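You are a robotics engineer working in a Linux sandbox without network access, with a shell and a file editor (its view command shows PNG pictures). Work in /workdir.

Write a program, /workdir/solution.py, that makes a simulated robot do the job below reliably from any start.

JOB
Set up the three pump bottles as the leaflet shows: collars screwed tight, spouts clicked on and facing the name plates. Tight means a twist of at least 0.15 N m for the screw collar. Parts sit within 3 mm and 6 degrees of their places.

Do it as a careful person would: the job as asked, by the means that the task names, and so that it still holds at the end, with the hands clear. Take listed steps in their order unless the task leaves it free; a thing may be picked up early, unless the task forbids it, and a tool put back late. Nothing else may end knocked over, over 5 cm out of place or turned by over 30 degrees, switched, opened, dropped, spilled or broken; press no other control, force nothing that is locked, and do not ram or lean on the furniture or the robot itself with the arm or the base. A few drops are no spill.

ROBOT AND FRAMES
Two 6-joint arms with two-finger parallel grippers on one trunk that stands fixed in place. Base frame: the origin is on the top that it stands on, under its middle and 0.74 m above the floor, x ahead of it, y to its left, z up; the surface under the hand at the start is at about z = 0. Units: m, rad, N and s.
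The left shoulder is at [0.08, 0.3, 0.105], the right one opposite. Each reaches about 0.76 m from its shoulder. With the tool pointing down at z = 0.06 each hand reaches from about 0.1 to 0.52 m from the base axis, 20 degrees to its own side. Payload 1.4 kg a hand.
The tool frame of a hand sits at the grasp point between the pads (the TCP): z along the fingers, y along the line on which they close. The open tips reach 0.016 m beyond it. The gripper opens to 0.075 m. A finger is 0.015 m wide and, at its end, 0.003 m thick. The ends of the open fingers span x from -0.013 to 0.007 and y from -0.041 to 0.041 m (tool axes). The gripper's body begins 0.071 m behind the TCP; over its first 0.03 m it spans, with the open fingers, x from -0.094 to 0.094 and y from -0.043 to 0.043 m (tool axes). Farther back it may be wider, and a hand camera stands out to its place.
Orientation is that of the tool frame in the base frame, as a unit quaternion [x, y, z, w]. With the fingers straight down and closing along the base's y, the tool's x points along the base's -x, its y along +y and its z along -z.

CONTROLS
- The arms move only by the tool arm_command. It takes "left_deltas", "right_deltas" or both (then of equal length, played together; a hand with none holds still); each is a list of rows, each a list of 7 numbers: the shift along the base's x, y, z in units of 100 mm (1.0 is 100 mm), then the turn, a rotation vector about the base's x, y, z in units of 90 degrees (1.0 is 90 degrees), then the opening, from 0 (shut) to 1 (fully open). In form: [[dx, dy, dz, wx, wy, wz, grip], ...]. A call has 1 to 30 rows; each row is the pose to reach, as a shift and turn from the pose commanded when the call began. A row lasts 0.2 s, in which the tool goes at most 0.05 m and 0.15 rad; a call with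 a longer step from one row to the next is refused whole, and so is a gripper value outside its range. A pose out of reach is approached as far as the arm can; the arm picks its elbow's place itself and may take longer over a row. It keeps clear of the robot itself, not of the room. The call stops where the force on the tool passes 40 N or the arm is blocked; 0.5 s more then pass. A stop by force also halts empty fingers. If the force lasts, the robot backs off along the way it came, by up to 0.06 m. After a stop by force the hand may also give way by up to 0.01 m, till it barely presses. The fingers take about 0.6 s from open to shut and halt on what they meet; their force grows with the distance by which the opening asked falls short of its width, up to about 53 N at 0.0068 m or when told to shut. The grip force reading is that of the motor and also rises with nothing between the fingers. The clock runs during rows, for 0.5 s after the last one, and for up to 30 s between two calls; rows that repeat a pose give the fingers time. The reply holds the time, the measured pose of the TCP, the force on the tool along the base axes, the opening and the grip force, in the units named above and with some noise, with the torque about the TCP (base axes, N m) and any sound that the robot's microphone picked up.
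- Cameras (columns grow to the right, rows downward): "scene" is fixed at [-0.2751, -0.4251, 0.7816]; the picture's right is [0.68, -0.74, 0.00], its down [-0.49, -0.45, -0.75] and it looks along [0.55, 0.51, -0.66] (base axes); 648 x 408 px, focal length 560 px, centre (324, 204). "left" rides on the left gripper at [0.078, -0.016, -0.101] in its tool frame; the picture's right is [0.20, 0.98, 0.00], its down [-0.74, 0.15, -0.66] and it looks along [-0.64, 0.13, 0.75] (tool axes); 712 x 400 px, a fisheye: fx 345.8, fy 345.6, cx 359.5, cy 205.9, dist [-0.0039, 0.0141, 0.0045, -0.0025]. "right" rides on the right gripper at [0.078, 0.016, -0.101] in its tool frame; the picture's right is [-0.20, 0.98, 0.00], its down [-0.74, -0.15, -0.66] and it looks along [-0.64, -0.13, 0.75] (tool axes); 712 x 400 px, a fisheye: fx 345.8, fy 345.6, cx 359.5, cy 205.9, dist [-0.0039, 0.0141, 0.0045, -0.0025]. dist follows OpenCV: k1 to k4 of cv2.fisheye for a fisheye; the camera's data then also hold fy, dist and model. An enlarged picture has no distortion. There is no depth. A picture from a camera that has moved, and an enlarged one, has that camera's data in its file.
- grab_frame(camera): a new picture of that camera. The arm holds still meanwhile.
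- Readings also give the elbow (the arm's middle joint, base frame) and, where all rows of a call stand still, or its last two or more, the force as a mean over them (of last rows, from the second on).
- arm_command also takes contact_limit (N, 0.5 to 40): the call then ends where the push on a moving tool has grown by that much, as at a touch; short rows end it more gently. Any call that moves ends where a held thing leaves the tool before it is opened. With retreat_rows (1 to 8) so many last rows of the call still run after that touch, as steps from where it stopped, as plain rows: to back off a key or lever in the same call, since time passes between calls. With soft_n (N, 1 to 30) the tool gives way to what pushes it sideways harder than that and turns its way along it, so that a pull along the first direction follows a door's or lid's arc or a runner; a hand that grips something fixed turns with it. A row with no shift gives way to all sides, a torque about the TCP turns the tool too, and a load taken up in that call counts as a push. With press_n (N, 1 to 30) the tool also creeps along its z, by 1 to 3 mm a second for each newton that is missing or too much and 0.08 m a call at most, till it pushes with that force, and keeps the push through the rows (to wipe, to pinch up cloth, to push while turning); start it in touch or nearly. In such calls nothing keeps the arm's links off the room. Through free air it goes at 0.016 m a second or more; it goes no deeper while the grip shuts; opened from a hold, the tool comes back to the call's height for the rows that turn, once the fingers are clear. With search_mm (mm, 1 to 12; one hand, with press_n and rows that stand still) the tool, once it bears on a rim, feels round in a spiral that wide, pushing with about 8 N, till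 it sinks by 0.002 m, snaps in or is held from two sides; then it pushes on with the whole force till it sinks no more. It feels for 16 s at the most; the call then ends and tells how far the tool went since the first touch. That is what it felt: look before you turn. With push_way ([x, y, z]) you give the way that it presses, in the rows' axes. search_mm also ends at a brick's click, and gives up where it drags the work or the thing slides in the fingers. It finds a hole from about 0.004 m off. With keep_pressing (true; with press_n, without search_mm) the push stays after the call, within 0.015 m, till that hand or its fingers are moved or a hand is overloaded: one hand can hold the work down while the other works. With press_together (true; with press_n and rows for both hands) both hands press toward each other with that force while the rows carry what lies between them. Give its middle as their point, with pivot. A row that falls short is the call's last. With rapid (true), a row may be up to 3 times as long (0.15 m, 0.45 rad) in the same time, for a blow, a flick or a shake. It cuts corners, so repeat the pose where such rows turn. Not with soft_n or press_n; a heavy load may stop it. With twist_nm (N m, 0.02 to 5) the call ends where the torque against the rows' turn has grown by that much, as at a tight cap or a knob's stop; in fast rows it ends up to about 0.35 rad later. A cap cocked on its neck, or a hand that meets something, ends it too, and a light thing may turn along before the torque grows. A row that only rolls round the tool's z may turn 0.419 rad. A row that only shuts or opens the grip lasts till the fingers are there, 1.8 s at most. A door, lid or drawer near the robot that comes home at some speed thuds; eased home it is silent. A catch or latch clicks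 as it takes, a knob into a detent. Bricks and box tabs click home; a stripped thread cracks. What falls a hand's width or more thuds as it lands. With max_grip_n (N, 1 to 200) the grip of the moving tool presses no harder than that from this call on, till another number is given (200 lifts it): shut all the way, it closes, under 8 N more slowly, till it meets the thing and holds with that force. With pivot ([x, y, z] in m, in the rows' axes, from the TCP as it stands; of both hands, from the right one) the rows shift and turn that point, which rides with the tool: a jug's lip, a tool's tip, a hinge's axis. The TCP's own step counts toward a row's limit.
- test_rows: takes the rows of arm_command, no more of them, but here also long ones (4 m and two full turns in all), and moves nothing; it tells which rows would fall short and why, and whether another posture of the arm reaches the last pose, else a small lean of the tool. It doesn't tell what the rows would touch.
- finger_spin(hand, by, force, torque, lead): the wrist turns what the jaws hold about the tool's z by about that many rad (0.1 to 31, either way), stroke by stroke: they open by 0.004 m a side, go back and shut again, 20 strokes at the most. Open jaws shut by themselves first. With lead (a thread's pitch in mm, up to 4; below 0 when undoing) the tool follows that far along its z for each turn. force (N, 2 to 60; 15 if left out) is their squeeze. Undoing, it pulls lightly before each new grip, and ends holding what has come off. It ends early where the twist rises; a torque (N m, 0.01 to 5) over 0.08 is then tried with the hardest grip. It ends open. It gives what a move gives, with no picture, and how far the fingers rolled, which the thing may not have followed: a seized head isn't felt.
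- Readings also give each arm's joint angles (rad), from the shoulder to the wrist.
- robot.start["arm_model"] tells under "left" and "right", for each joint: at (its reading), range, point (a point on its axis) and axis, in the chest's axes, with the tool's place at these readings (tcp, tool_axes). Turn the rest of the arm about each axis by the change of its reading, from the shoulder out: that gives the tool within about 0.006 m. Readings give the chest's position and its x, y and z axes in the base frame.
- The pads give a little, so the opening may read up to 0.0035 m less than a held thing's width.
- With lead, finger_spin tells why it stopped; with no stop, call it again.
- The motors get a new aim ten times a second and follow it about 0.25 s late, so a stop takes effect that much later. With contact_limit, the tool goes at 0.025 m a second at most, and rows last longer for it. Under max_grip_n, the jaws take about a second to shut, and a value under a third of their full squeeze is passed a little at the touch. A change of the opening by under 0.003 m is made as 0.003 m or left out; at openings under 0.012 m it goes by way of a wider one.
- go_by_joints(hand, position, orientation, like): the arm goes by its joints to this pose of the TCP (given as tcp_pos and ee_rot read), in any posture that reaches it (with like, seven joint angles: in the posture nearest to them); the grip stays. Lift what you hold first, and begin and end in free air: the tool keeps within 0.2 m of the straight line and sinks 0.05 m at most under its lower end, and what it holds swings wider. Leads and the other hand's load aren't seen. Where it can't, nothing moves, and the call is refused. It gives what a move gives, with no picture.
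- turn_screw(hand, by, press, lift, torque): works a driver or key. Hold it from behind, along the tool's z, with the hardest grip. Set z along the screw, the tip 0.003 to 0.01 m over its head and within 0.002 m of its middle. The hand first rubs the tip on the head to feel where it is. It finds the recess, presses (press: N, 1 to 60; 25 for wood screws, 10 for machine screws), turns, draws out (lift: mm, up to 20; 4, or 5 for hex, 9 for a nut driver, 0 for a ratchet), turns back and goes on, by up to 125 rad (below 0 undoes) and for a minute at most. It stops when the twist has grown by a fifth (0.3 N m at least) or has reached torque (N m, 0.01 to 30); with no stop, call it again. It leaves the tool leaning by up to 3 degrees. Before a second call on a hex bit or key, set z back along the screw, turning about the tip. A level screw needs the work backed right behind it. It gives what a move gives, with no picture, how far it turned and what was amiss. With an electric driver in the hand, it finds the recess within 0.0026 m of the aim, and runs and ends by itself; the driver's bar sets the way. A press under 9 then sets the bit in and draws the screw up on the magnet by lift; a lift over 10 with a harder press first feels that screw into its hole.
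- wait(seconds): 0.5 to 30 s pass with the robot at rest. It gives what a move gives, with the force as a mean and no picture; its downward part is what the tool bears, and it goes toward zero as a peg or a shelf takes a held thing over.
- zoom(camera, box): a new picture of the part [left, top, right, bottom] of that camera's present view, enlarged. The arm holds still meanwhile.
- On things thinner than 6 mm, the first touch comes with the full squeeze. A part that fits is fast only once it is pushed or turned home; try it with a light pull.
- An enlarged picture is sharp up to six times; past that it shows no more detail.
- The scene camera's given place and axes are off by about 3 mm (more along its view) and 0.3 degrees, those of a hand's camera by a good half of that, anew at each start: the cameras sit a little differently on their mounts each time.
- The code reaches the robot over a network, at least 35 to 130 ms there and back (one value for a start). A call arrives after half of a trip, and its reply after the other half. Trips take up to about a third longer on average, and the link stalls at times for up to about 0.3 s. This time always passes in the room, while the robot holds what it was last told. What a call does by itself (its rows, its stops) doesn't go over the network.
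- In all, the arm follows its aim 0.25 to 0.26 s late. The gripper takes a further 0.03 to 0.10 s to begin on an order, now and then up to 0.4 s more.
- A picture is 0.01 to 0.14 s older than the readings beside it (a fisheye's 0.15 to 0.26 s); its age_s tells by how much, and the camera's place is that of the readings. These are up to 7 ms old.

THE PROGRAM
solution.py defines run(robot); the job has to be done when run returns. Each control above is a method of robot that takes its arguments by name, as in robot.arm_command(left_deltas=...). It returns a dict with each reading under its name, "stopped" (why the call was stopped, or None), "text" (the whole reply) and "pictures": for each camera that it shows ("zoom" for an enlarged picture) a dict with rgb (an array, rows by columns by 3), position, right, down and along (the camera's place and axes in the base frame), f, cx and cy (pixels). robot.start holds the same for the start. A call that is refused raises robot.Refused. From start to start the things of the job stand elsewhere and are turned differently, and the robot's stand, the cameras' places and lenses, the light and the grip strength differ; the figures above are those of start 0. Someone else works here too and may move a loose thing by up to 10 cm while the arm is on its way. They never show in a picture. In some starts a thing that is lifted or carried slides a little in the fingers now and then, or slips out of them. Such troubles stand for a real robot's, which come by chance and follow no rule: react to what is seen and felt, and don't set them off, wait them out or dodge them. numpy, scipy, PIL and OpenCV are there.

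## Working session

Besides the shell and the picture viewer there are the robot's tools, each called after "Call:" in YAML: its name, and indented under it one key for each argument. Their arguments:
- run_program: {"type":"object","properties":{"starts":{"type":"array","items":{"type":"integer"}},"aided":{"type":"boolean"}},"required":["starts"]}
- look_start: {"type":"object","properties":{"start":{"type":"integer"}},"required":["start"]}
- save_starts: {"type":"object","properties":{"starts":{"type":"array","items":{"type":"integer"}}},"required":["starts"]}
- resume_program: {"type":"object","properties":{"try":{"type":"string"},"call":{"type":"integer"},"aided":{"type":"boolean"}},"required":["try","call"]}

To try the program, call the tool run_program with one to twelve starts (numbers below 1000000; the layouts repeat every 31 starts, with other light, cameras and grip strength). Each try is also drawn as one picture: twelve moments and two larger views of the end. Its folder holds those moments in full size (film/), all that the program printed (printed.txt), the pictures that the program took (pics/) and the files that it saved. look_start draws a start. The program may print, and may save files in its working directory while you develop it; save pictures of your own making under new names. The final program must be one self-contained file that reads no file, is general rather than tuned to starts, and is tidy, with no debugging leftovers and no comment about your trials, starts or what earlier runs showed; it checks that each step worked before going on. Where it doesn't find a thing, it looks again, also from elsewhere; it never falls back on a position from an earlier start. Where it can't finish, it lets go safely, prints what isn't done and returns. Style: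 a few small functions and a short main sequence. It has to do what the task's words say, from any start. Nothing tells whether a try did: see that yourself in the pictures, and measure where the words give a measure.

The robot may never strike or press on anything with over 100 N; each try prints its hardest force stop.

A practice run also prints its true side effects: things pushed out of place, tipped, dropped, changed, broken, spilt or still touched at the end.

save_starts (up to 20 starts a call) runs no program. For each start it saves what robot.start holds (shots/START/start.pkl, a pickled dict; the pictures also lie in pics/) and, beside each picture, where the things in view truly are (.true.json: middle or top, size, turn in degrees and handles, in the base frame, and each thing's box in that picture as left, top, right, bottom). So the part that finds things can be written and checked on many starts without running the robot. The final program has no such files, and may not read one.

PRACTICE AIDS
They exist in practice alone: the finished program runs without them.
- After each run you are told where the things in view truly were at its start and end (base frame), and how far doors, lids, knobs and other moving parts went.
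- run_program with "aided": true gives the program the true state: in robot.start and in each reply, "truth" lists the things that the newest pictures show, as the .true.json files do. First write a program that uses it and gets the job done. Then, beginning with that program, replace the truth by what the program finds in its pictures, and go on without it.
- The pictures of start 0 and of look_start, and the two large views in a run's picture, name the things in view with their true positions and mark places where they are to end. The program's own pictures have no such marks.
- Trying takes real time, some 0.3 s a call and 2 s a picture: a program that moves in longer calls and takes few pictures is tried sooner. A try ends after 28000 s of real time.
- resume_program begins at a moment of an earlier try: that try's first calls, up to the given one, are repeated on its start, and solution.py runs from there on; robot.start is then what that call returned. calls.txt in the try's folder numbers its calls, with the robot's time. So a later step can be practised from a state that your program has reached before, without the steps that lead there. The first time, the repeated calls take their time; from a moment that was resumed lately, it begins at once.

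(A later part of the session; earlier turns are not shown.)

```bash
cd /workdir && ls && wc -l src/* && cat src/a_geometry.py src/b_shapes.py src/c_belief.py
```

```text
__pycache__
arm1.pkl
ba.pkl
base1.py
brief.sh
build.sh
dev.py
ed.py
fing.py
kin.py
lib.py
mont.py
old
pics
replay.py
runs
shots
show.sh
solution.py
src
start0
t_big.py
t_body.py
t_body2.py
t_body3.py
t_cal.py
t_col.py
t_env.py
t_env2.py
t_env3.py
t_fake.py
t_fr.py
t_fr2.py
t_hold.py
t_ik.py
t_k.py
t_k2.py
t_model.py
t_model2.py
t_model3.py
t_model4.py
t_nudge.py
t_nudge2.py
t_nudge3.py
t_plate.py
t_prof.py
t_scan.py
t_slid.py
t_top.py
t_tw.py
t_x2.py
t_zoom.py
tail.py
vis0.py
x1.py
x10.py
x11.py
x12.py
x13.py
x14.py
x15.py
x2.py
x3.py
x4.py
x5.py
x6.py
x7.py
x8.py
x9.py
   87 src/a_geometry.py
  173 src/b_shapes.py
   96 src/c_belief.py
  177 src/d_vision.py
  157 src/e_arm.py
  188 src/f_world.py
  203 src/g_motion.py
  271 src/h_task.py
   90 src/i_job.py
 1442 total
"""Set up three pump bottles in their tray, in the leaflet's order.

The arms are soft and their readings are off by degrees, so the program keeps one Kalman filter over
the cameras, the arms' errors and every part.  It is fed by fitting the parts' edges to pictures.
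"""
import collections
import itertools
from functools import partial

import cv2
import numpy as np
from scipy.spatial.transform import Rotation

MM, DEG = 1e-3, np.pi / 180
inv, norm = np.linalg.inv, np.linalg.norm


# ---------------------------------------------------------------- poses (4 x 4, or stacks of them)

def pose(shift=(0, 0, 0), turn=(0, 0, 0)):
    shift, turn = np.broadcast_arrays(np.array(shift, float), np.array(turn, float))
    T = np.zeros(shift.shape[:-1] + (4, 4))
    T[..., :3, :3] = Rotation.from_rotvec(turn.reshape(-1, 3).copy()).as_matrix().reshape(T[..., :3, :3].shape)
    T[..., :3, 3], T[..., 3, 3] = shift, 1
    return T


def at(x=0, y=0, z=0, yaw=0):
    x, y, z, yaw = np.broadcast_arrays(x, y, z, yaw)
    return pose(np.stack([x, y, z], -1), yaw[..., None] * [0, 0, 1])


def moved(d):
    return pose(d[..., :3], d[..., 3:])


def twist(T):
    turn = Rotation.from_matrix(T[..., :3, :3].reshape(-1, 3, 3)).as_rotvec()
    return np.concatenate([T[..., :3, 3], turn.reshape(T.shape[:-2] + (3,))], -1)


def raised(T, height):
    return at(z=height) @ T


def line(poses):
    """Closely spaced poses on the straight lines through these."""
    return np.vstack([a @ moved(np.linspace(0, 1, 16)[:, None] * twist(inv(a) @ b)) for a, b in zip(poses, poses[1:])])


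def resampled(rows, lengths, fractions):
    """The polyline through the rows, whose pieces have these lengths, at fractions of its whole length."""
    marks = np.r_[0, np.cumsum(lengths + 1e-9)]
    return np.array([np.interp(fractions * marks[-1], marks, column) for column in rows.T]).T


def apply(T, points):
    return points @ T[..., :3, :3].swapaxes(-1, -2) + T[..., None, :3, 3]


def placed(T, balls):
    centres = apply(T, balls[:, :3])
    return np.concatenate([centres, np.broadcast_to(balls[:, 3:], centres.shape[:-1] + (1,))], -1)


def lattice(region, step, z=0):
    return np.array(list(itertools.product(*[np.arange(low, high, step) for low, high in zip(*region)], [z])))


def unit(v):
    return v / np.maximum(norm(v, axis=-1, keepdims=True), 1e-12)


def heading(T):
    return np.arctan2(T[..., 1, 0], T[..., 0, 0])


def pointing(yaw, tilt):
    """Tool orientation: fingers down, tilted up toward the direction yaw."""
    return at(yaw=yaw) @ pose(turn=(np.pi - np.asarray(tilt))[..., None] * [0, 1, 0])


def doubt(xy=0, z=0, tilt=0, yaw=0):
    """Standard deviations of a pose, from mm and degrees."""
    return np.array([xy * MM, xy * MM, z * MM, tilt * DEG, tilt * DEG, yaw * DEG])


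# ---------------------------------------------------------------- shapes (sizes in mm)

def ring(a, b, r, z, steps):
    """Outline of an a x b rectangle with corner radius r."""
    corners = np.repeat([[1, 1], [-1, 1], [-1, -1], [1, -1]], steps + 1, 0) * [a / 2 - r, b / 2 - r]
    angle = (np.arange(4)[:, None] + np.linspace(0, 1, steps + 1)).ravel() * np.pi / 2
    return np.c_[corners + r * np.c_[np.cos(angle), np.sin(angle)], np.full(len(angle), z)]


def loft(rings, kinds, place=np.eye(4), step=3):
    """Edge points of the surface through the rings: position, direction, both face normals, sharpness.

    An inner ring is of kind s (sharp), o (seen only as an outline) or - (never seen)."""
    V = apply(place, np.array(rings, float) * MM)
    W = np.roll(V, -1, 1)
    N = unit(np.cross(W[1:] - V[:-1], V[1:] - W[:-1]))
    lines = [(V[i + 1, j], W[i + 1, j], N[i, j], N[i + 1, j], kind == 's')
             for i, kind in enumerate(kinds) if kind != '-' for j in range(V.shape[1])]
    lines += [(V[i, j], V[i + 1, j], N[i, j - 1], N[i, j], N[i, j - 1] @ N[i, j] < .5)
              for i, j in np.ndindex(N.shape[:2]) if abs(N[i, j - 1] @ N[i, j]) < .99999]
    return np.array([[*(a + (b - a) * (k + .5) / n), *unit(b - a), *n1, *n2, sharp]
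                     for a, b, n1, n2, sharp in lines
                     for n in [max(1, round(norm(b - a) / MM / step))] for k in range(n)])


def lathe(profile, kinds, place=np.eye(4), step=3):
    angle = np.arange(40) * np.pi / 20
    return loft([np.c_[np.cos(angle), np.sin(angle), np.ones(40)] * [max(r, .01), max(r, .01), z]
                 for r, z in profile], kinds, place, step)


def block(a, b, height, place=np.eye(4), step=3):
    sizes = (.01, .01, 0), (a, b, 0), (a, b, height), (.01, .01, height)
    return loft([ring(a, b, 0, z, 0) for a, b, z in sizes], 'ss', place, step)


def rim(a, b, r, place):
    edges = loft([ring(a + 2, b + 2, r + 1, 0, 2), ring(a, b, r, 0, 2), ring(a, b, r, -1, 2)], 's', place, 4)
    return edges[edges[:, 12] > 0]


def prism(a, b, r, bottom, top, x=0, y=0):
    """A solid with rounded upright edges: its centre's pose and [half sizes, radius]."""
    return at(x * MM, y * MM, (bottom + top) / 2 * MM), np.array([a / 2, b / 2, (top - bottom) / 2, r]) * MM


def drum(r, bottom, top):
    return prism(2 * r, 2 * r, r, bottom, top)


def finger_edges(side):
    rings = [[[6.5, y, z], [x, inner + (y - inner) * taper, z], [x, inner, z], [6.5, inner, z]]
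             for z, x, y, inner, taper in FINGER]
    edges = loft(rings + [np.mean(rings[-1], 0) + np.array(rings[-1]) * [.01, .01, 0]], '--o', step=1.5)
    return edges[edges[:, 2] > -.05] * [1, side, 1, 1, side, 1, 1, side, 1, 1, side, 1, 0]


def turned(T, edges):
    """The edges in the frame in which their own has the pose T."""
    vectors = edges[:, 3:12].reshape(-1, 3) @ T[:3, :3].T
    return np.c_[apply(T, edges[:, :3]), vectors.reshape(-1, 9), edges[:, 12]]


def hidden(eye, points, solids, grow):
    """Which points lie in or behind one of the solids."""
    covered = np.zeros(len(points), bool)
    for place, size in solids:
        near, far = apply(inv(place), eye[None])[0], apply(inv(place), points)
        reach = np.abs(FACES) @ (size[:3] - [size[3], size[3], 0]) + size[3] * (FACES[:, 2] == 0) + grow
        slope = (far - near) @ FACES.T + 1e-12
        cut = (reach - FACES @ near) / slope
        covered |= np.where(slope < 0, cut, 0).max(1) < np.where(slope > 0, cut, 1).min(1)
    return covered


def gaps(balls, solids):
    """How far each sphere [x, y, z, radius] is from the nearest solid."""
    gap, centres = np.ones(balls.shape[:-1]), balls[..., :3].reshape(-1, 3)
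    low, high = centres.min(0), centres.max(0)
    for place, (a, b, c, r) in solids:
        if norm(place[:3, 3] - place[:3, 3].clip(low, high)) > norm([a, b, c]) + .07:
            continue
        x, y, z = abs(place[:3, :3].T @ (centres - place[:3, 3]).T) - np.c_[[a - r, b - r, c]]
        flat = np.hypot(np.maximum(x, 0), np.maximum(y, 0)) + np.minimum(np.maximum(x, y), 0) - r
        distance = np.hypot(np.maximum(flat, 0), np.maximum(z, 0)) + np.minimum(np.maximum(flat, z), 0)
        gap = np.minimum(gap, distance.reshape(gap.shape) - balls[..., 3])
    return gap


class Shape:
    """Edges for the cameras, solids for the planner, and the yaws (degrees) to try when searching."""

    def __init__(self, edges, solids, middle=(0, 0, 0), yaws=(0,)):
        self.edges, self.solids, self.middle = np.vstack(edges), solids, np.array(middle) * MM
        self.radius = norm(self.edges[:, :3] - self.middle, axis=1).max()
        self.rests, self.centre = at(yaw=np.array(yaws) * DEG), np.eye(4)
        self.balls = np.vstack([self.filled(*solid) for solid in solids] + [np.zeros((0, 4))])

    @staticmethod
    def filled(place, size):
        r = max(size[:3].min(), size[:3].max() / 6)
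        spans = [np.linspace(r - half, half - r, int(half / r + .7)) if half > 1.3 * r else [0] for half in size[:3]]
        centres = apply(place, np.array(list(itertools.product(*spans))))
        return np.c_[centres, np.full(len(centres), r)]

    def facing(self, eye):
        """The edges that show from there: sharp ones and outlines."""
        view = eye - self.edges[:, :3]
        first, second = (view * self.edges[:, 6:9]).sum(1) > 0, (view * self.edges[:, 9:12]).sum(1) > 0
        edges = self.edges[np.where(self.edges[:, 12] > 0, first | second, first ^ second)]
        return edges[~hidden(eye, edges[:, :3], self.solids, -.6 * MM)]


class Part(Shape):
    """A shape that is handled: the grip is at a height over its foot, that deep beyond the TCP.

    The hand aims as if the part stood with the lean, and lifts it by the rise."""

    def __init__(self, *shape, height, depth, width, force, sides, symmetric, slack=18, rise=45, lean=(0, 0, 0)):
        super().__init__(*shape)
        self.width, self.gape, self.rise = width * MM, (width + slack) * MM, rise * MM
        self.centre, self.force, self.symmetric = at(z=height * MM), force, symmetric
        self.round = symmetric and len(sides) > 4
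        self.turns = at(yaw=np.array(sides if symmetric else [0]) * DEG)
        self.lean = self.centre @ pose(turn=np.array(lean) * DEG) @ inv(self.centre)
        self.grasps = self.centre @ pointing(np.array(sides) * DEG, TILTS[:, None]) @ at(z=-depth * MM)


TILTS = np.array([-45, -30, -15, 0, 10, 20, 30, 36, 42, 50, 60, 75]) * DEG
SIDES = np.arange(16) * np.pi / 8
FACES = np.vstack([np.c_[np.cos(SIDES), np.sin(SIDES), np.zeros(16)], [[0, 0, 1], [0, 0, -1]]])
FINGER = (-58, -69, 26.6, 3.5, .6), (-35, -49, 17, 2.4, .6), (-12, -30, 7.6, 1.3, .6), (14.6, -5.4, 2.8, 0, 1)
TRAY_TOP = 33.7
POCKETS = {'blue': 75, 'cream': 0, 'red': -75}
TRAY = Shape([block(100, 230, TRAY_TOP, step=4)]
             + [rim(a, b, r, at(x * MM, y * MM, TRAY_TOP * MM)) for y in POCKETS.values()
                for a, b, r, x in ((52.2, 52.2, 4, 14), (5.4, 45.6, 1.5, -37))],
             [prism(100, 230, 0, 0, TRAY_TOP)], (0, 0, 30), range(-9, 10, 3))
RACK = Shape([block(180, 88, 18, at(y=-.0185), 6), block(180, 40, 98, at(y=.0425), 6)],
             [prism(180, 85, 0, 0, 18, y=-20), prism(180, 36, 0, 0, 98, y=44.5)], (0, 0, 18), range(-30, 31, 3))
RACK_HOLES, RACK_SLOTS = at([-.062, 0, .062], .0424, .01), at([-.062, 0, .062], -.0297, .008)
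BOTTLE = Part([loft([ring(49 - 2 * d, 49 - 2 * d, 5.6 - d, z, 4) for d, z in
                     ((3, 0), (1, 0), (0, 1.5), (0, 86.5), (1, 88), (3, 88))], 'oooo', step=4),
               lathe([(11.4, 91), (11.4, 103), (10.4, 104), (8, 104), (8, 103.5)], 'oos')],
              [prism(49, 49, 5.6, 0, 88), drum(11.4, 88, 104)], (0, 0, 60), range(0, 90, 10),
              height=72, depth=0, width=49, force=40, sides=range(0, 360, 90), symmetric=True)
PUMP = Part([lathe([(0, 0), (2.4, 0), (2.4, 52), (7, 62), (7, 88), (11.2, 88), (11.2, 90), (6.9, 90), (6.9, 104),
                    (4, 104), (4, 123.2), (3.2, 124), (0, 124)], 'o-o-os-s-oo')],
            [drum(2.4, 0, 62), drum(6.9, 62, 104), drum(11.2, 88, 90), drum(4, 104, 124)], (0, 0, 95),
            height=100.5, depth=10, width=13.8, force=40, sides=range(0, 360, 15), symmetric=True, rise=100)
COLLAR = Part([lathe([(0, 0), (15.7, 0), (15.7, 15.9), (14.9, 16.7), (7.3, 16.7), (7.3, 16.2)], 'ooss')],
              [drum(15.7, 0, 16.7)], (0, 0, 10),
              height=11, depth=10, width=31.4, force=25, sides=range(0, 360, 15), symmetric=True)
NOZZLE = pose((0, 0, .0171), (0, 90 * DEG, 0))
SPOUT = Part([lathe([(0, 0), (9, 0), (9, 11.8), (12.5, 11.8), (12.5, 21.5), (11.6, 22.4), (0, 22.4)], 'o-oos'),
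              lathe([(3.1, 13.5), (3.1, 33)], '', NOZZLE, 1),
              lathe([(3, 1), (2.9, 8), (0, 8)], 'o', pose((.034, 0, .0171), (0, 125 * DEG, 0)), 1)],
             [drum(9, 0, 11.8), drum(12.5, 11.8, 22.4), (NOZZLE @ at(z=.025), np.array([3.1, 3.1, 13, 3.1]) * MM)],
             (0, 0, 16), range(0, 360, 10), height=16, depth=10, width=25, force=40,
             sides=(-30, -15, 0, 15, 30, 150, 165, 180, 195, 210), symmetric=False)
PLATE = Part([block(4, 43.8, 31.8)], [prism(4, 43.8, 0, 0, 31.8)], (0, 0, 20),
             height=27, depth=10, width=43.8, force=30, sides=(0,), symmetric=False, slack=10, lean=(6, 0, 3))
LEAN = pose((0, 0, .006), (0, 30 * DEG, 0))
LEAFLET = Shape([block(.1, w, h, LEAN @ at(0, y * MM, z * MM), 12) for w, h, y, z in
                 ((420, 297, 0, 0), (200, 257, 100, 8), (200, 257, 0, 8), (400, 129, 0, 8), (90, 40, -150, 42))],
                [(LEAN @ at(.021, 0, .145), np.array([.02, .21, .152, 0]))], (60, 0, 100), np.arange(-6, 7, 1.5))
POLE = [drum(51, 0, 40), drum(36, 40, 95), (pose((-.078, 0, .31), (0, -18 * DEG, 0)), np.array([.02, .02, .26, .02]))]
FOOT = [prism(72, 220, 0, 0, 40)]
# Left of the tray stand the things and the leaflet of another job.
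NEIGHBOURS = [prism(340, 800, 0, 0, 70, 30, 733), (at(.2, .68) @ LEAFLET.solids[0][0], LEAFLET.solids[0][1])]
TABLE = np.array([[-.37, -.41], [.27, .45]])


# ---------------------------------------------------------------- the Kalman filter

class Belief:
    """Mean x and covariance P of all errors.  A pose is a function of x, or of a stack X of such."""

    def __init__(self):
        self.x, self.P = np.zeros(0), np.zeros((0, 0))

    def add(self, sigma):
        block = slice(len(self.x), len(self.x) + len(sigma))
        self.x, self.P = np.pad(self.x, (0, len(sigma))), np.pad(self.P, (0, len(sigma)))
        self.fade(block, 0, sigma)
        return block

    def fade(self, block, keep, sigma):
        self.x[block] *= keep
        self.P[block] *= keep
        self.P[:, block] *= keep
        self.P[block, block] += np.diag(np.square(sigma))

    def linear(self, function):
        """The pose at the mean, and how its twist changes with x."""
        T = function(self.x + 1e-6 * np.eye(len(self.x) + 1, len(self.x), -1))
        return T[0], twist(inv(T[0]) @ T[1:]).T / 1e-6

    def fuse(self, J, H, b):
        """Take in a measurement of J dx, given as information matrix H and vector b."""
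        gain = self.P @ J.T @ inv(np.eye(len(H)) + H @ J @ self.P @ J.T)
        self.x = self.x + gain @ b
        P = self.P - gain @ H @ J @ self.P
        self.P = (P + P.T) / 2

    def pin(self, function, sigma):
        """Take in that the pose is the identity, to within sigma."""
        T, J = self.linear(function)
        H = np.diag(1 / np.square(sigma))
        self.fuse(J, H, H @ twist(inv(T)))


class Frame:
    """An uncertain pose that rides on a parent (None: the table).  Its errors turn about the pivot."""

    def __init__(self, belief, parent, rest, sigma, pivot=np.eye(4)):
        self.belief, self.block, self.pivot = belief, belief.add(sigma), pivot
        self.parent, self.rest = parent, rest

    def pose(self, X=None):
        T = self.rest @ self.pivot @ moved((self.belief.x if X is None else X)[..., self.block]) @ inv(self.pivot)
        return T if self.parent is None else self.parent.pose(X) @ T

    def seen_from(self, other):
        return self.pose if other is None else lambda X=None: inv(other.pose(X)) @ self.pose(X)

    def put(self, parent, rest, sigma):
        self.parent, self.rest = parent, rest
        self.belief.fade(self.block, 0, sigma)

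    def loosen(self, sigma):
        self.belief.fade(self.block, 1, sigma)

    def attach(self, parent, sigma):
        """Change the parent and keep the pose."""
        rest, J = self.belief.linear(lambda X: self.seen_from(parent)(X) @ self.pivot)
        change = np.eye(J.shape[1])
        change[self.block] = J
        self.belief.P = change @ self.belief.P @ change.T
        self.belief.x[self.block] = 0
        self.parent, self.rest = parent, rest @ inv(self.pivot)
        self.loosen(sigma)


class Thing(Frame):
    def __init__(self, belief, name, shape, parent=None):
        super().__init__(belief, parent, None, doubt(.1), shape.centre)
        self.name, self.shape, self.sought, self.tints = name, shape, shape, []

    def known(self):
        return self.rest is not None and (not isinstance(self.parent, Thing) or self.parent.known())

    def base(self):
        """What stands on the table: the thing itself, or the one that bears it."""
        return self.parent.base() if isinstance(self.parent, Thing) else self

    def middle(self):
        return apply(self.pose(), self.shape.middle[None])[0]

    def halo(self):
        """Points just outside the thing's edges."""
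        edges = self.shape.edges
        return apply(self.pose(), edges[:, :3] + 4 * MM * unit(edges[:, 6:9] + edges[:, 9:12]))

    def solids(self):
        T = self.pose()
        return [(T @ place, size) for place, size in self.shape.solids]
```

```bash
cd /workdir && cat src/d_vision.py src/e_arm.py
```

```text
# ---------------------------------------------------------------- fitting shapes to pictures

# Information matrix and vector, the twist found, the share of edges that agree, and the share in view.
Fit = collections.namedtuple('Fit', 'H b twist agreement shown')


def camera_pose(data):
    axes = Rotation.from_matrix(np.c_[data['right'], data['down'], data['along']])
    return pose(data['position'], axes.as_rotvec())


def thinned(rows, limit):
    return rows[np.linspace(0, len(rows) - 1, min(limit, len(rows))).astype(int)]


class Picture:
    """All poses and points here are in the camera's frame."""

    def __init__(self, data):
        self.data, self.f, self.size = data, data['f'], np.array(data['rgb'].shape[1::-1])
        image = cv2.GaussianBlur(16 * np.sqrt(data['rgb'].astype(np.float32) + 4), (0, 0), 1)
        self.dx, self.dy = (cv2.Sobel(image, -1, i, 1 - i, scale=1 / 8) for i in (1, 0))
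        self.smooth, self.white = cv2.blur(data['rgb'], (3, 3)), 0
        self.maps, self.solids, self.balls = {}, [], np.zeros((0, 4))

    def project(self, points):
        data, scale = self.data, 1 / np.maximum(points[..., 2], 1e-3)
        if 'dist' in data:
            radius = np.hypot(points[..., 0], points[..., 1]) + 1e-12
            angle = np.arctan2(radius, points[..., 2])
            scale = angle * np.polyval([*data['dist'][::-1], 1], angle ** 2) / radius
        return points[..., :2] * scale[..., None] * [self.f, data.get('fy', self.f)] + [data['cx'] - .5, data['cy'] - .5]

    def inside(self, points, margin=5):
        pixels = self.project(points)
        return (points[:, 2] > .3 * norm(points, axis=1)) & (pixels > margin).all(1) & (pixels < self.size - margin).all(1)

    def block(self, view, solids, balls):
        """Take note of what may hide things."""
        balls = placed(view, balls)
        self.solids = [(view @ place, size) for place, size in solids]
        self.balls = balls[norm(balls[:, :3], axis=1) > balls[:, 3] + .03]

    def clear(self, points):
        along = (points @ self.balls[:, :3].T / (points ** 2).sum(1)[:, None]).clip(0, 1)
        miss = norm(along[..., None] * points[:, None] - self.balls[:, :3], axis=2) - self.balls[:, 3]
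        return (miss > MM).all(1) & ~hidden(np.zeros(3), points, self.solids, MM)

    def sees(self, points):
        shown = self.inside(points)
        shown[shown] = self.clear(points[shown])
        return shown

    def visible(self, shape, T, limit=300):
        edges = shape.facing(inv(T)[:3, 3])
        shown = self.sees(apply(T, edges[:, :3]))
        return thinned(edges[shown], limit), shown.mean()

    def tints(self, points):
        """Log ratios of red and blue to green."""
        u, v = self.project(points).round().clip(0, self.size - 1).astype(int).T
        levels = np.log(self.smooth[v, u] + 4.)
        return levels[:, [0, 2]] - levels[:, 1:2] - self.white

    def outline(self, edges, T):
        """Pixels of the edge points and the edges' normals there."""
        pixels = self.project(apply(T, edges[:, :3]))
        along = unit(self.project(apply(T, edges[:, :3] + 1e-4 * edges[:, 3:6])) - pixels)
        return pixels, along[..., ::-1] * [-1, 1]

    def slopes(self, edges, T):
        """How far each edge point moves along its normal with each part of a twist of T."""
        pixels, normals = self.outline(edges, T)
        shifted = self.project(apply(T @ moved(1e-5 * np.eye(6)), edges[:, :3]))
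        return ((shifted - pixels) * normals).sum(2).T / 1e-5

    @staticmethod
    def strength(dx, dy, cos, sin):
        across, along = norm(dx * cos + dy * sin, axis=-1), norm(dy * cos - dx * sin, axis=-1)
        return np.maximum(across - along, 0)

    def edge_maps(self, blur):
        """For eight directions, how much nearer than usual each pixel is to an edge of that direction."""
        if not self.maps:
            self.maps[0] = []
            for cos, sin in np.float32(FACES[:8, :2]):
                m = self.strength(self.dx, self.dy, cos, sin)
                ahead, behind = (cv2.warpAffine(m, np.array([[1, 0, k * cos], [0, 1, k * sin]]), m.shape[::-1]) for k in (1, -1))
                self.maps[0].append((m > ahead) * (m >= behind) * m ** 2 / (m ** 2 + 4))
        if blur not in self.maps:
            near = [cv2.GaussianBlur(m, (0, 0), blur) for m in self.maps[0]]
            self.maps[blur] = np.minimum(np.array([m - cv2.blur(m, (10 * blur + 1,) * 2) for m in near]) * 2.5 * blur, .6)
        return self.maps[blur]

    def lookup(self, edges, T):
        pixels, normals = self.outline(edges, T)
        u, v = np.moveaxis(pixels.round().astype(int), -1, 0)
        return np.round(np.arctan2(normals[..., 1], normals[..., 0]) * 8 / np.pi).astype(int) % 8, v, u

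    def agreement(self, maps, way, v, u):
        v_in, u_in = v.clip(0, self.size[1] - 1), u.clip(0, self.size[0] - 1)
        return (maps[way, v_in, u_in] * (v == v_in) * (u == u_in)).mean(-1)

    def match(self, edges, T, sigma):
        """Offset along each normal to the best edge nearby, and its weight."""
        pixels, normals = self.outline(edges, T)
        steps = np.arange(-3 * sigma - 1, 3 * sigma + 1.1, .5)
        lines = [np.float32(pixels[:, None] + steps[:, None] * normals[:, None] + side * normals[:, None, ::-1] * [1, -1])
                 for side in (-1.5, 0, 1.5)]
        dx, dy = (sum(cv2.remap(g, line, None, cv2.INTER_LINEAR) for line in lines) / 3 for g in (self.dx, self.dy))
        profile = self.strength(dx, dy, normals[:, :1, None], normals[:, 1:, None])
        left, mid, right = profile[:, :-2], profile[:, 1:-1], profile[:, 2:]
        weight = (mid > left) * (mid >= right) * (mid > 1) * mid / (mid + 3) * np.exp(-.5 * (steps[1:-1] / sigma) ** 2)
        offset = steps[1:-1] + .25 * (left - right) / np.minimum(left - 2 * mid + right, -1e-6) * (weight > 0)
        best = np.arange(len(edges)), weight.argmax(1)
        return offset[best], weight[best]

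    def search(self, edges, T, S):
        """The most likely twist of T under the prior covariance S, by narrowing a cloud of guesses."""
        rng, G = np.random.default_rng(0), self.slopes(edges, T)
        root = np.linalg.cholesky(S + 1e-12 * np.eye(6))
        cloud = best = rng.standard_normal((3000, 6)) * 1.3
        for _ in range(6):
            spread = np.sqrt(np.mean((G @ root @ np.cov(cloud.T) * (G @ root)).sum(1)))
            if spread < 1.5:
                break
            maps = self.edge_maps(2 ** int(np.clip(np.log2(spread / 3), 0, 3)))
            merit = 60 * self.agreement(maps, *self.lookup(edges, T @ moved(cloud @ root.T))) - .5 * (cloud ** 2).sum(1)
            best = cloud[np.argsort(-merit)[:25]]
            cloud = np.repeat(best, 40, 0) + rng.multivariate_normal(np.zeros(6), .4 * np.cov(best.T), 1000)
        return root @ best[:5].mean(0) * (len(best) == 25)

    def fit(self, visible, T, S):
        """Fit edges near T, whose twist has the covariance S.  None if they are out of sight."""
        edges, _ = visible(T)
        if len(edges) < 12:
            return None
        d = self.search(thinned(edges, 100), T, S)
        fine = max(1, .3 * MM * self.f / np.median(norm(apply(T, edges[:, :3]), axis=1)))
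        for sigma in np.r_[2, 1.5, np.ones(10)] * fine:
            place = T @ moved(d)
            edges, shown = visible(place)
            if len(edges) < 12:
                return None
            (offset, weight), G = self.match(edges, place, sigma), self.slopes(edges, place)
            trust = weight * min(.5, 25 / len(edges)) / (.6 * fine) ** 2
            H, b = G.T * trust @ G, G.T * trust @ (offset + G @ d)
            d, last = S @ np.linalg.solve(np.eye(6) + H @ S, b), d
            if sigma == fine and (d - last) @ H @ (d - last) < .05:
                break
        return Fit(H, b, d, np.mean(weight > .25), shown)

    def scan(self, shape, view, region):
        """Poses on the table inside the region (low and high corner) where the shape may be, best first."""
        step, found, height = 3 * MM, [], inv(view)[2, 3]
        n = int(np.clip(.04 * height / step, 4, 14))
        tile = lattice([[-n, -n], [n, n]], 1) * step
        for x, y, _ in lattice(region + n * step, 2 * n * step):
            middle = np.array([[x, y, shape.middle[2]]])
            spots = apply(view, middle + tile)
            keep = (self.inside if shape is LEAFLET else self.sees)(spots) & (norm(spots, axis=1) < 2 * height + .05)
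            if not keep.any():
                continue
            du, dv = (self.project(spots[keep]) - self.project(apply(view, middle))).round().astype(int).T[..., None]
            maps = self.edge_maps(2 ** int(np.clip(np.log2(step * self.f / norm(spots[0])), shape.radius > .06, 2)))
            for rest in shape.rests:
                T = view @ at(x, y) @ rest
                way, v, u = self.lookup(thinned(shape.facing(inv(T)[:3, 3]), 90), T)
                scores = self.agreement(maps, way, v + dv, u + du)
                found.append((scores.max(), pose(tile[keep][scores.argmax()]) @ at(x, y) @ rest))
        best = []
        for score, T in sorted(found, key=lambda f: -f[0]):
            if len(best) < 10 and score > .05 and all(norm(T[:3, 3] - other[:3, 3]) > .02 for other in best):
                best.append(T)
        return best


# ---------------------------------------------------------------- an arm

JOINTS = [0, 1, 3, 4, 5, 6]
FRICTION, SCATTER = np.array([.36, .75, .85, .75, .63, .6]) * DEG, .16 * DEG
STIFFNESS = np.array([80, 80, 80, 10, 10, 10])
# Spread of the joints' offsets, sag and play, of the arm's foot and of the tool's mount.
ARM_ERRORS = np.r_[np.array([1, 1, 1, 4, 1.5, 1.5]) * DEG, np.array([0, .3, .3, .8, 1.2, .5]),
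                   np.array([.25, .1, .08, .08, .15, .15]) * DEG, doubt(6, 6, .9, 1.5), doubt(1.5, 1.5, .3, .5)]
OPEN, BERTH = .075, .01
WOBBLE = doubt(.5, .5, .12, .12)


def finger_balls():
    table, balls = np.array(FINGER), []
    for z in 13, 8, 2, -5, -13, -23, -35, -48, -62:
        back, outer, inner = (np.interp(z, table[:, 0], table[:, k]) for k in (1, 2, 3))
        r = max(2.5, (outer - inner) / 2)
        balls += [(x, (outer + inner) / 2, z, r) for x in np.linspace(6.5 - r, back + r, int((6.5 - back) / (r + 2)) + 1)]
    return np.array(balls + [(-80, 14, -72, 16)]) * MM


def hand_balls(side):
    body = [(x, y, -92, 20) for x in (-76, -46, -16) for y in (-26, 0, 26)] + [(-44, 0, z, 35) for z in (-120, -150)]
    stalk = [(x, -side * (x + 20) * .16, -126, 13) for x in (0, 20, 40, 60)]
    return np.array(body + stalk + [(82, -16 * side, -112, 21)]) * MM


class Arm:
    """Kinematics with the estimated errors.  q are joint readings; each method takes stacks, too."""

    def __init__(self, belief, start, name):
        self.belief, self.name, self.side = belief, name, 1 if name == 'left' else -1
        model, chest = start['arm_model'][name], np.array(start['chest position'])
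        self.zero, self.range, axes, points = (np.array(model[k])[JOINTS] for k in ('at', 'range', 'axis', 'point'))
        self.axes, self.points = unit(axes), points + chest
        self.screws = np.zeros((6, 4, 4))
        self.screws[:, :3, :3] = np.cross(np.eye(3), self.axes[:, None])
        self.screws[:, :3, 3] = -np.cross(self.axes, self.points)
        self.tool = pose(model['tcp'] + chest, Rotation.from_matrix(np.transpose(model['tool_axes'])).as_rotvec())
        self.straight = np.r_[0, self.zero[1:3], np.pi - self.zero[1:3].sum(), np.pi / 2, 0]
        self.shifts = self.jacobian(self.zero).T * [1, 1, 1, 0, 0, 0]
        self.errors, self.wobble = belief.add(ARM_ERRORS), belief.add(WOBBLE)
        self.q = self.command = self.zero
        self.held, self.opening, self.adrift, self.berth = None, OPEN, True, BERTH
        self.fingers = [Thing(belief, 'finger', Shape([finger_edges(s)], []), self) for s in (1, -1)]
        self.read(start)
        self.camera = Frame(belief, self, inv(self.read_pose) @ camera_pose(start['pictures'][name]), doubt(1.5, 1.5, .2, .2))
        foot, shoulder, elbow, wrist, motor, _ = self.points
        bend = elbow + [.06, 0, .06]
        self.limbs = [np.vstack([np.c_[np.linspace(a, b, n), np.full(n, r)] for a, b, n, r in limb]) for limb in (
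            [(foot * [1, 1, .5], shoulder, 2, .05)], [(shoulder, elbow, 7, .042)],
            [(elbow, bend, 2, .06), (bend, wrist, 6, .042)], [(wrist, motor, 3, .04)])]
        self.hand, self.finger = hand_balls(self.side), finger_balls()

    def links(self, q):
        angle = (q - self.zero)[..., None, None]
        turns = np.eye(4) + np.sin(angle) * self.screws + (1 - np.cos(angle)) * (self.screws @ self.screws)
        return list(itertools.accumulate(np.moveaxis(turns, -3, 0), np.matmul))

    def fk(self, q):
        return self.links(q)[-1] @ self.tool

    def jacobian(self, q):
        """Rows: the tool's shift and turn in the base frame.  Columns: joints."""
        links = np.stack(self.links(q), -3)
        axes = (links[..., :3, :3] @ self.axes[..., None])[..., 0]
        lever = (links[..., 5:, :, :] @ self.tool)[..., :3, 3] - apply(links, self.points[:, None])[..., 0, :]
        return np.concatenate([np.cross(axes, lever), axes], -1).swapaxes(-1, -2)

    def ik(self, T):
        """Closed form: the last two axes meet, and the three before them are parallel."""
        links = self.links(self.straight)
        home, sign = links[-1] @ self.tool, np.sign(self.axes[[0, 4, 5], [2, 0, 2]])
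        _, shoulder, elbow, wrist, motor, _ = [apply(link, p[None])[0] - self.points[0] for link, p in zip(links, self.points)]
        centre = np.r_[wrist[:2], motor[2]] + self.points[0]
        target = apply(T @ inv(home), centre[None])[..., 0, :] - self.points[0]
        swing = np.arctan2(target[..., 1], target[..., 0])
        R = (at(yaw=-swing) @ T @ inv(home))[..., :3, :3]
        pitch, roll = np.arctan2(R[..., 0, 2], R[..., 2, 2]), np.arctan2(R[..., 1, 0], R[..., 1, 1])
        shoulder, upper, fore = (v[0] + 1j * v[2] for v in (shoulder, elbow - shoulder, wrist - elbow))
        span = norm(target[..., :2], axis=-1) + 1j * (target[..., 2] + (wrist[2] - motor[2]) * np.exp(-1j * pitch)) - shoulder
        cos = (abs(span) ** 2 + abs(upper) ** 2 - abs(fore) ** 2) / (2 * abs(span) * abs(upper))
        reached = abs(upper) * span / abs(span) * np.exp(1j * np.arccos(cos.clip(-1, 1)))
        first, second = np.angle(upper / reached), np.angle(fore / (span - reached))
        q = np.stack([sign[0] * swing, first, second - first, pitch - second,
                      -sign[1] * np.arcsin(R[..., 1, 2].clip(-1, 1)), sign[2] * roll], -1)
        return self.straight + q + 9 * (abs(cos) > .99)[..., None]

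    def levers(self, q):
        """The lever of the hand's weight about each joint."""
        J, T = self.jacobian(q), self.fk(q)
        return J[..., 2, :] + (J[..., 3:, :] * np.cross(T[..., :3, :3] @ [-.04, 0, -.12], [0, 0, 1])[..., None]).sum(-2)

    def friction(self, q):
        """The lag at which each joint breaks free, which grows with its load."""
        loaded = [0, 0, 0, .55, .63, 0] + [0, 3.2, 0, 6, 12, 0] * abs(self.levers(q))
        return (loaded * DEG).clip(FRICTION, [1.5, 2.2, 1, 1.2, 1.5, 1] * FRICTION)

    def true_links(self, q, lag, X=None):
        X = self.belief.x if X is None else X
        offset, sag, play, base, tool = np.split(X[..., self.errors], 5, -1)
        base = base - offset @ self.shifts
        error = offset + .1 * sag * self.levers(q) + play * np.tanh(lag / FRICTION)
        links = [moved(base) @ link for link in self.links(q + error)]
        return links[:4] + [links[5] @ self.tool @ moved(tool + X[..., self.wobble])]

    def pose(self, X=None):
        return self.true_links(self.q, self.command - self.q, X)[-1]

    def joints_for(self, T, lag=0):
        """The readings at which the tool truly is at T."""
        aim = T
        for _ in range(3):
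            q = self.ik(aim).clip(*self.range.T)
            aim = T @ inv(self.true_links(q, lag)[-1]) @ self.fk(q)
        return self.ik(aim)

    def give(self, q, push=0):
        """How far the soft joints give way under their load, and when the tool pushes down that hard."""
        weight = 2 if self.held and self.held.shape is BOTTLE else .4
        return (weight - push) * self.jacobian(q)[..., 2, :] / STIFFNESS

    def lags(self, path):
        """How far the command must run ahead of each posture on the path, against the joints' friction."""
        frictions = self.friction(path)
        anchor, ways = path[0], [((self.command - self.q - self.give(self.q)) / frictions[0]).clip(-1, 1)]
        for q in path[1:]:
            turning = abs(q - anchor) > .12 * DEG
            ways.append(np.where(turning, np.sign(q - anchor), ways[-1]))
            anchor = np.where(turning, q, anchor)
        return ways * frictions

    def strides(self, path):
        """The length of each piece of the path, as a share of the most that one row may do."""
        T = self.fk(path)
        steps = twist(inv(T[:-1]) @ T[1:])
        return np.maximum(norm(steps[:, :3], axis=1) / .05, norm(steps[:, 3:], axis=1) / .15)

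    def margin(self, q):
        return np.minimum(q - self.range[:, 0], self.range[:, 1] - q).min(-1)

    def balls(self, q, width, extra=()):
        """The arm as spheres [x, y, z, radius]."""
        fingers = [(self.finger + [0, width / 2, 0, 0]) * [1, side, 1, 1] for side in (1, -1)]
        groups = zip(self.true_links(q, 0), self.limbs + [np.vstack([self.hand, *fingers, *extra])])
        return np.concatenate([placed(link, balls) for link, balls in groups], -2)

    def read(self, reply):
        self.read_pose = pose(reply[self.name + '_tcp_pos'], Rotation.from_quat(reply[self.name + '_ee_rot']).as_rotvec())
        q = self.ik(self.read_pose)
        keep = np.exp(-norm(q - self.q) / .6)
        self.belief.fade(self.wobble, keep, WOBBLE * np.sqrt(1 - keep ** 2))
        self.q, self.width = q, reply[self.name + '_grip_width']
        for finger, side in zip(self.fingers, (1, -1)):
            finger.put(self, at(y=side * self.width / 2), [.1 * MM, .6 * MM, .1 * MM, 0, 0, 0])
```

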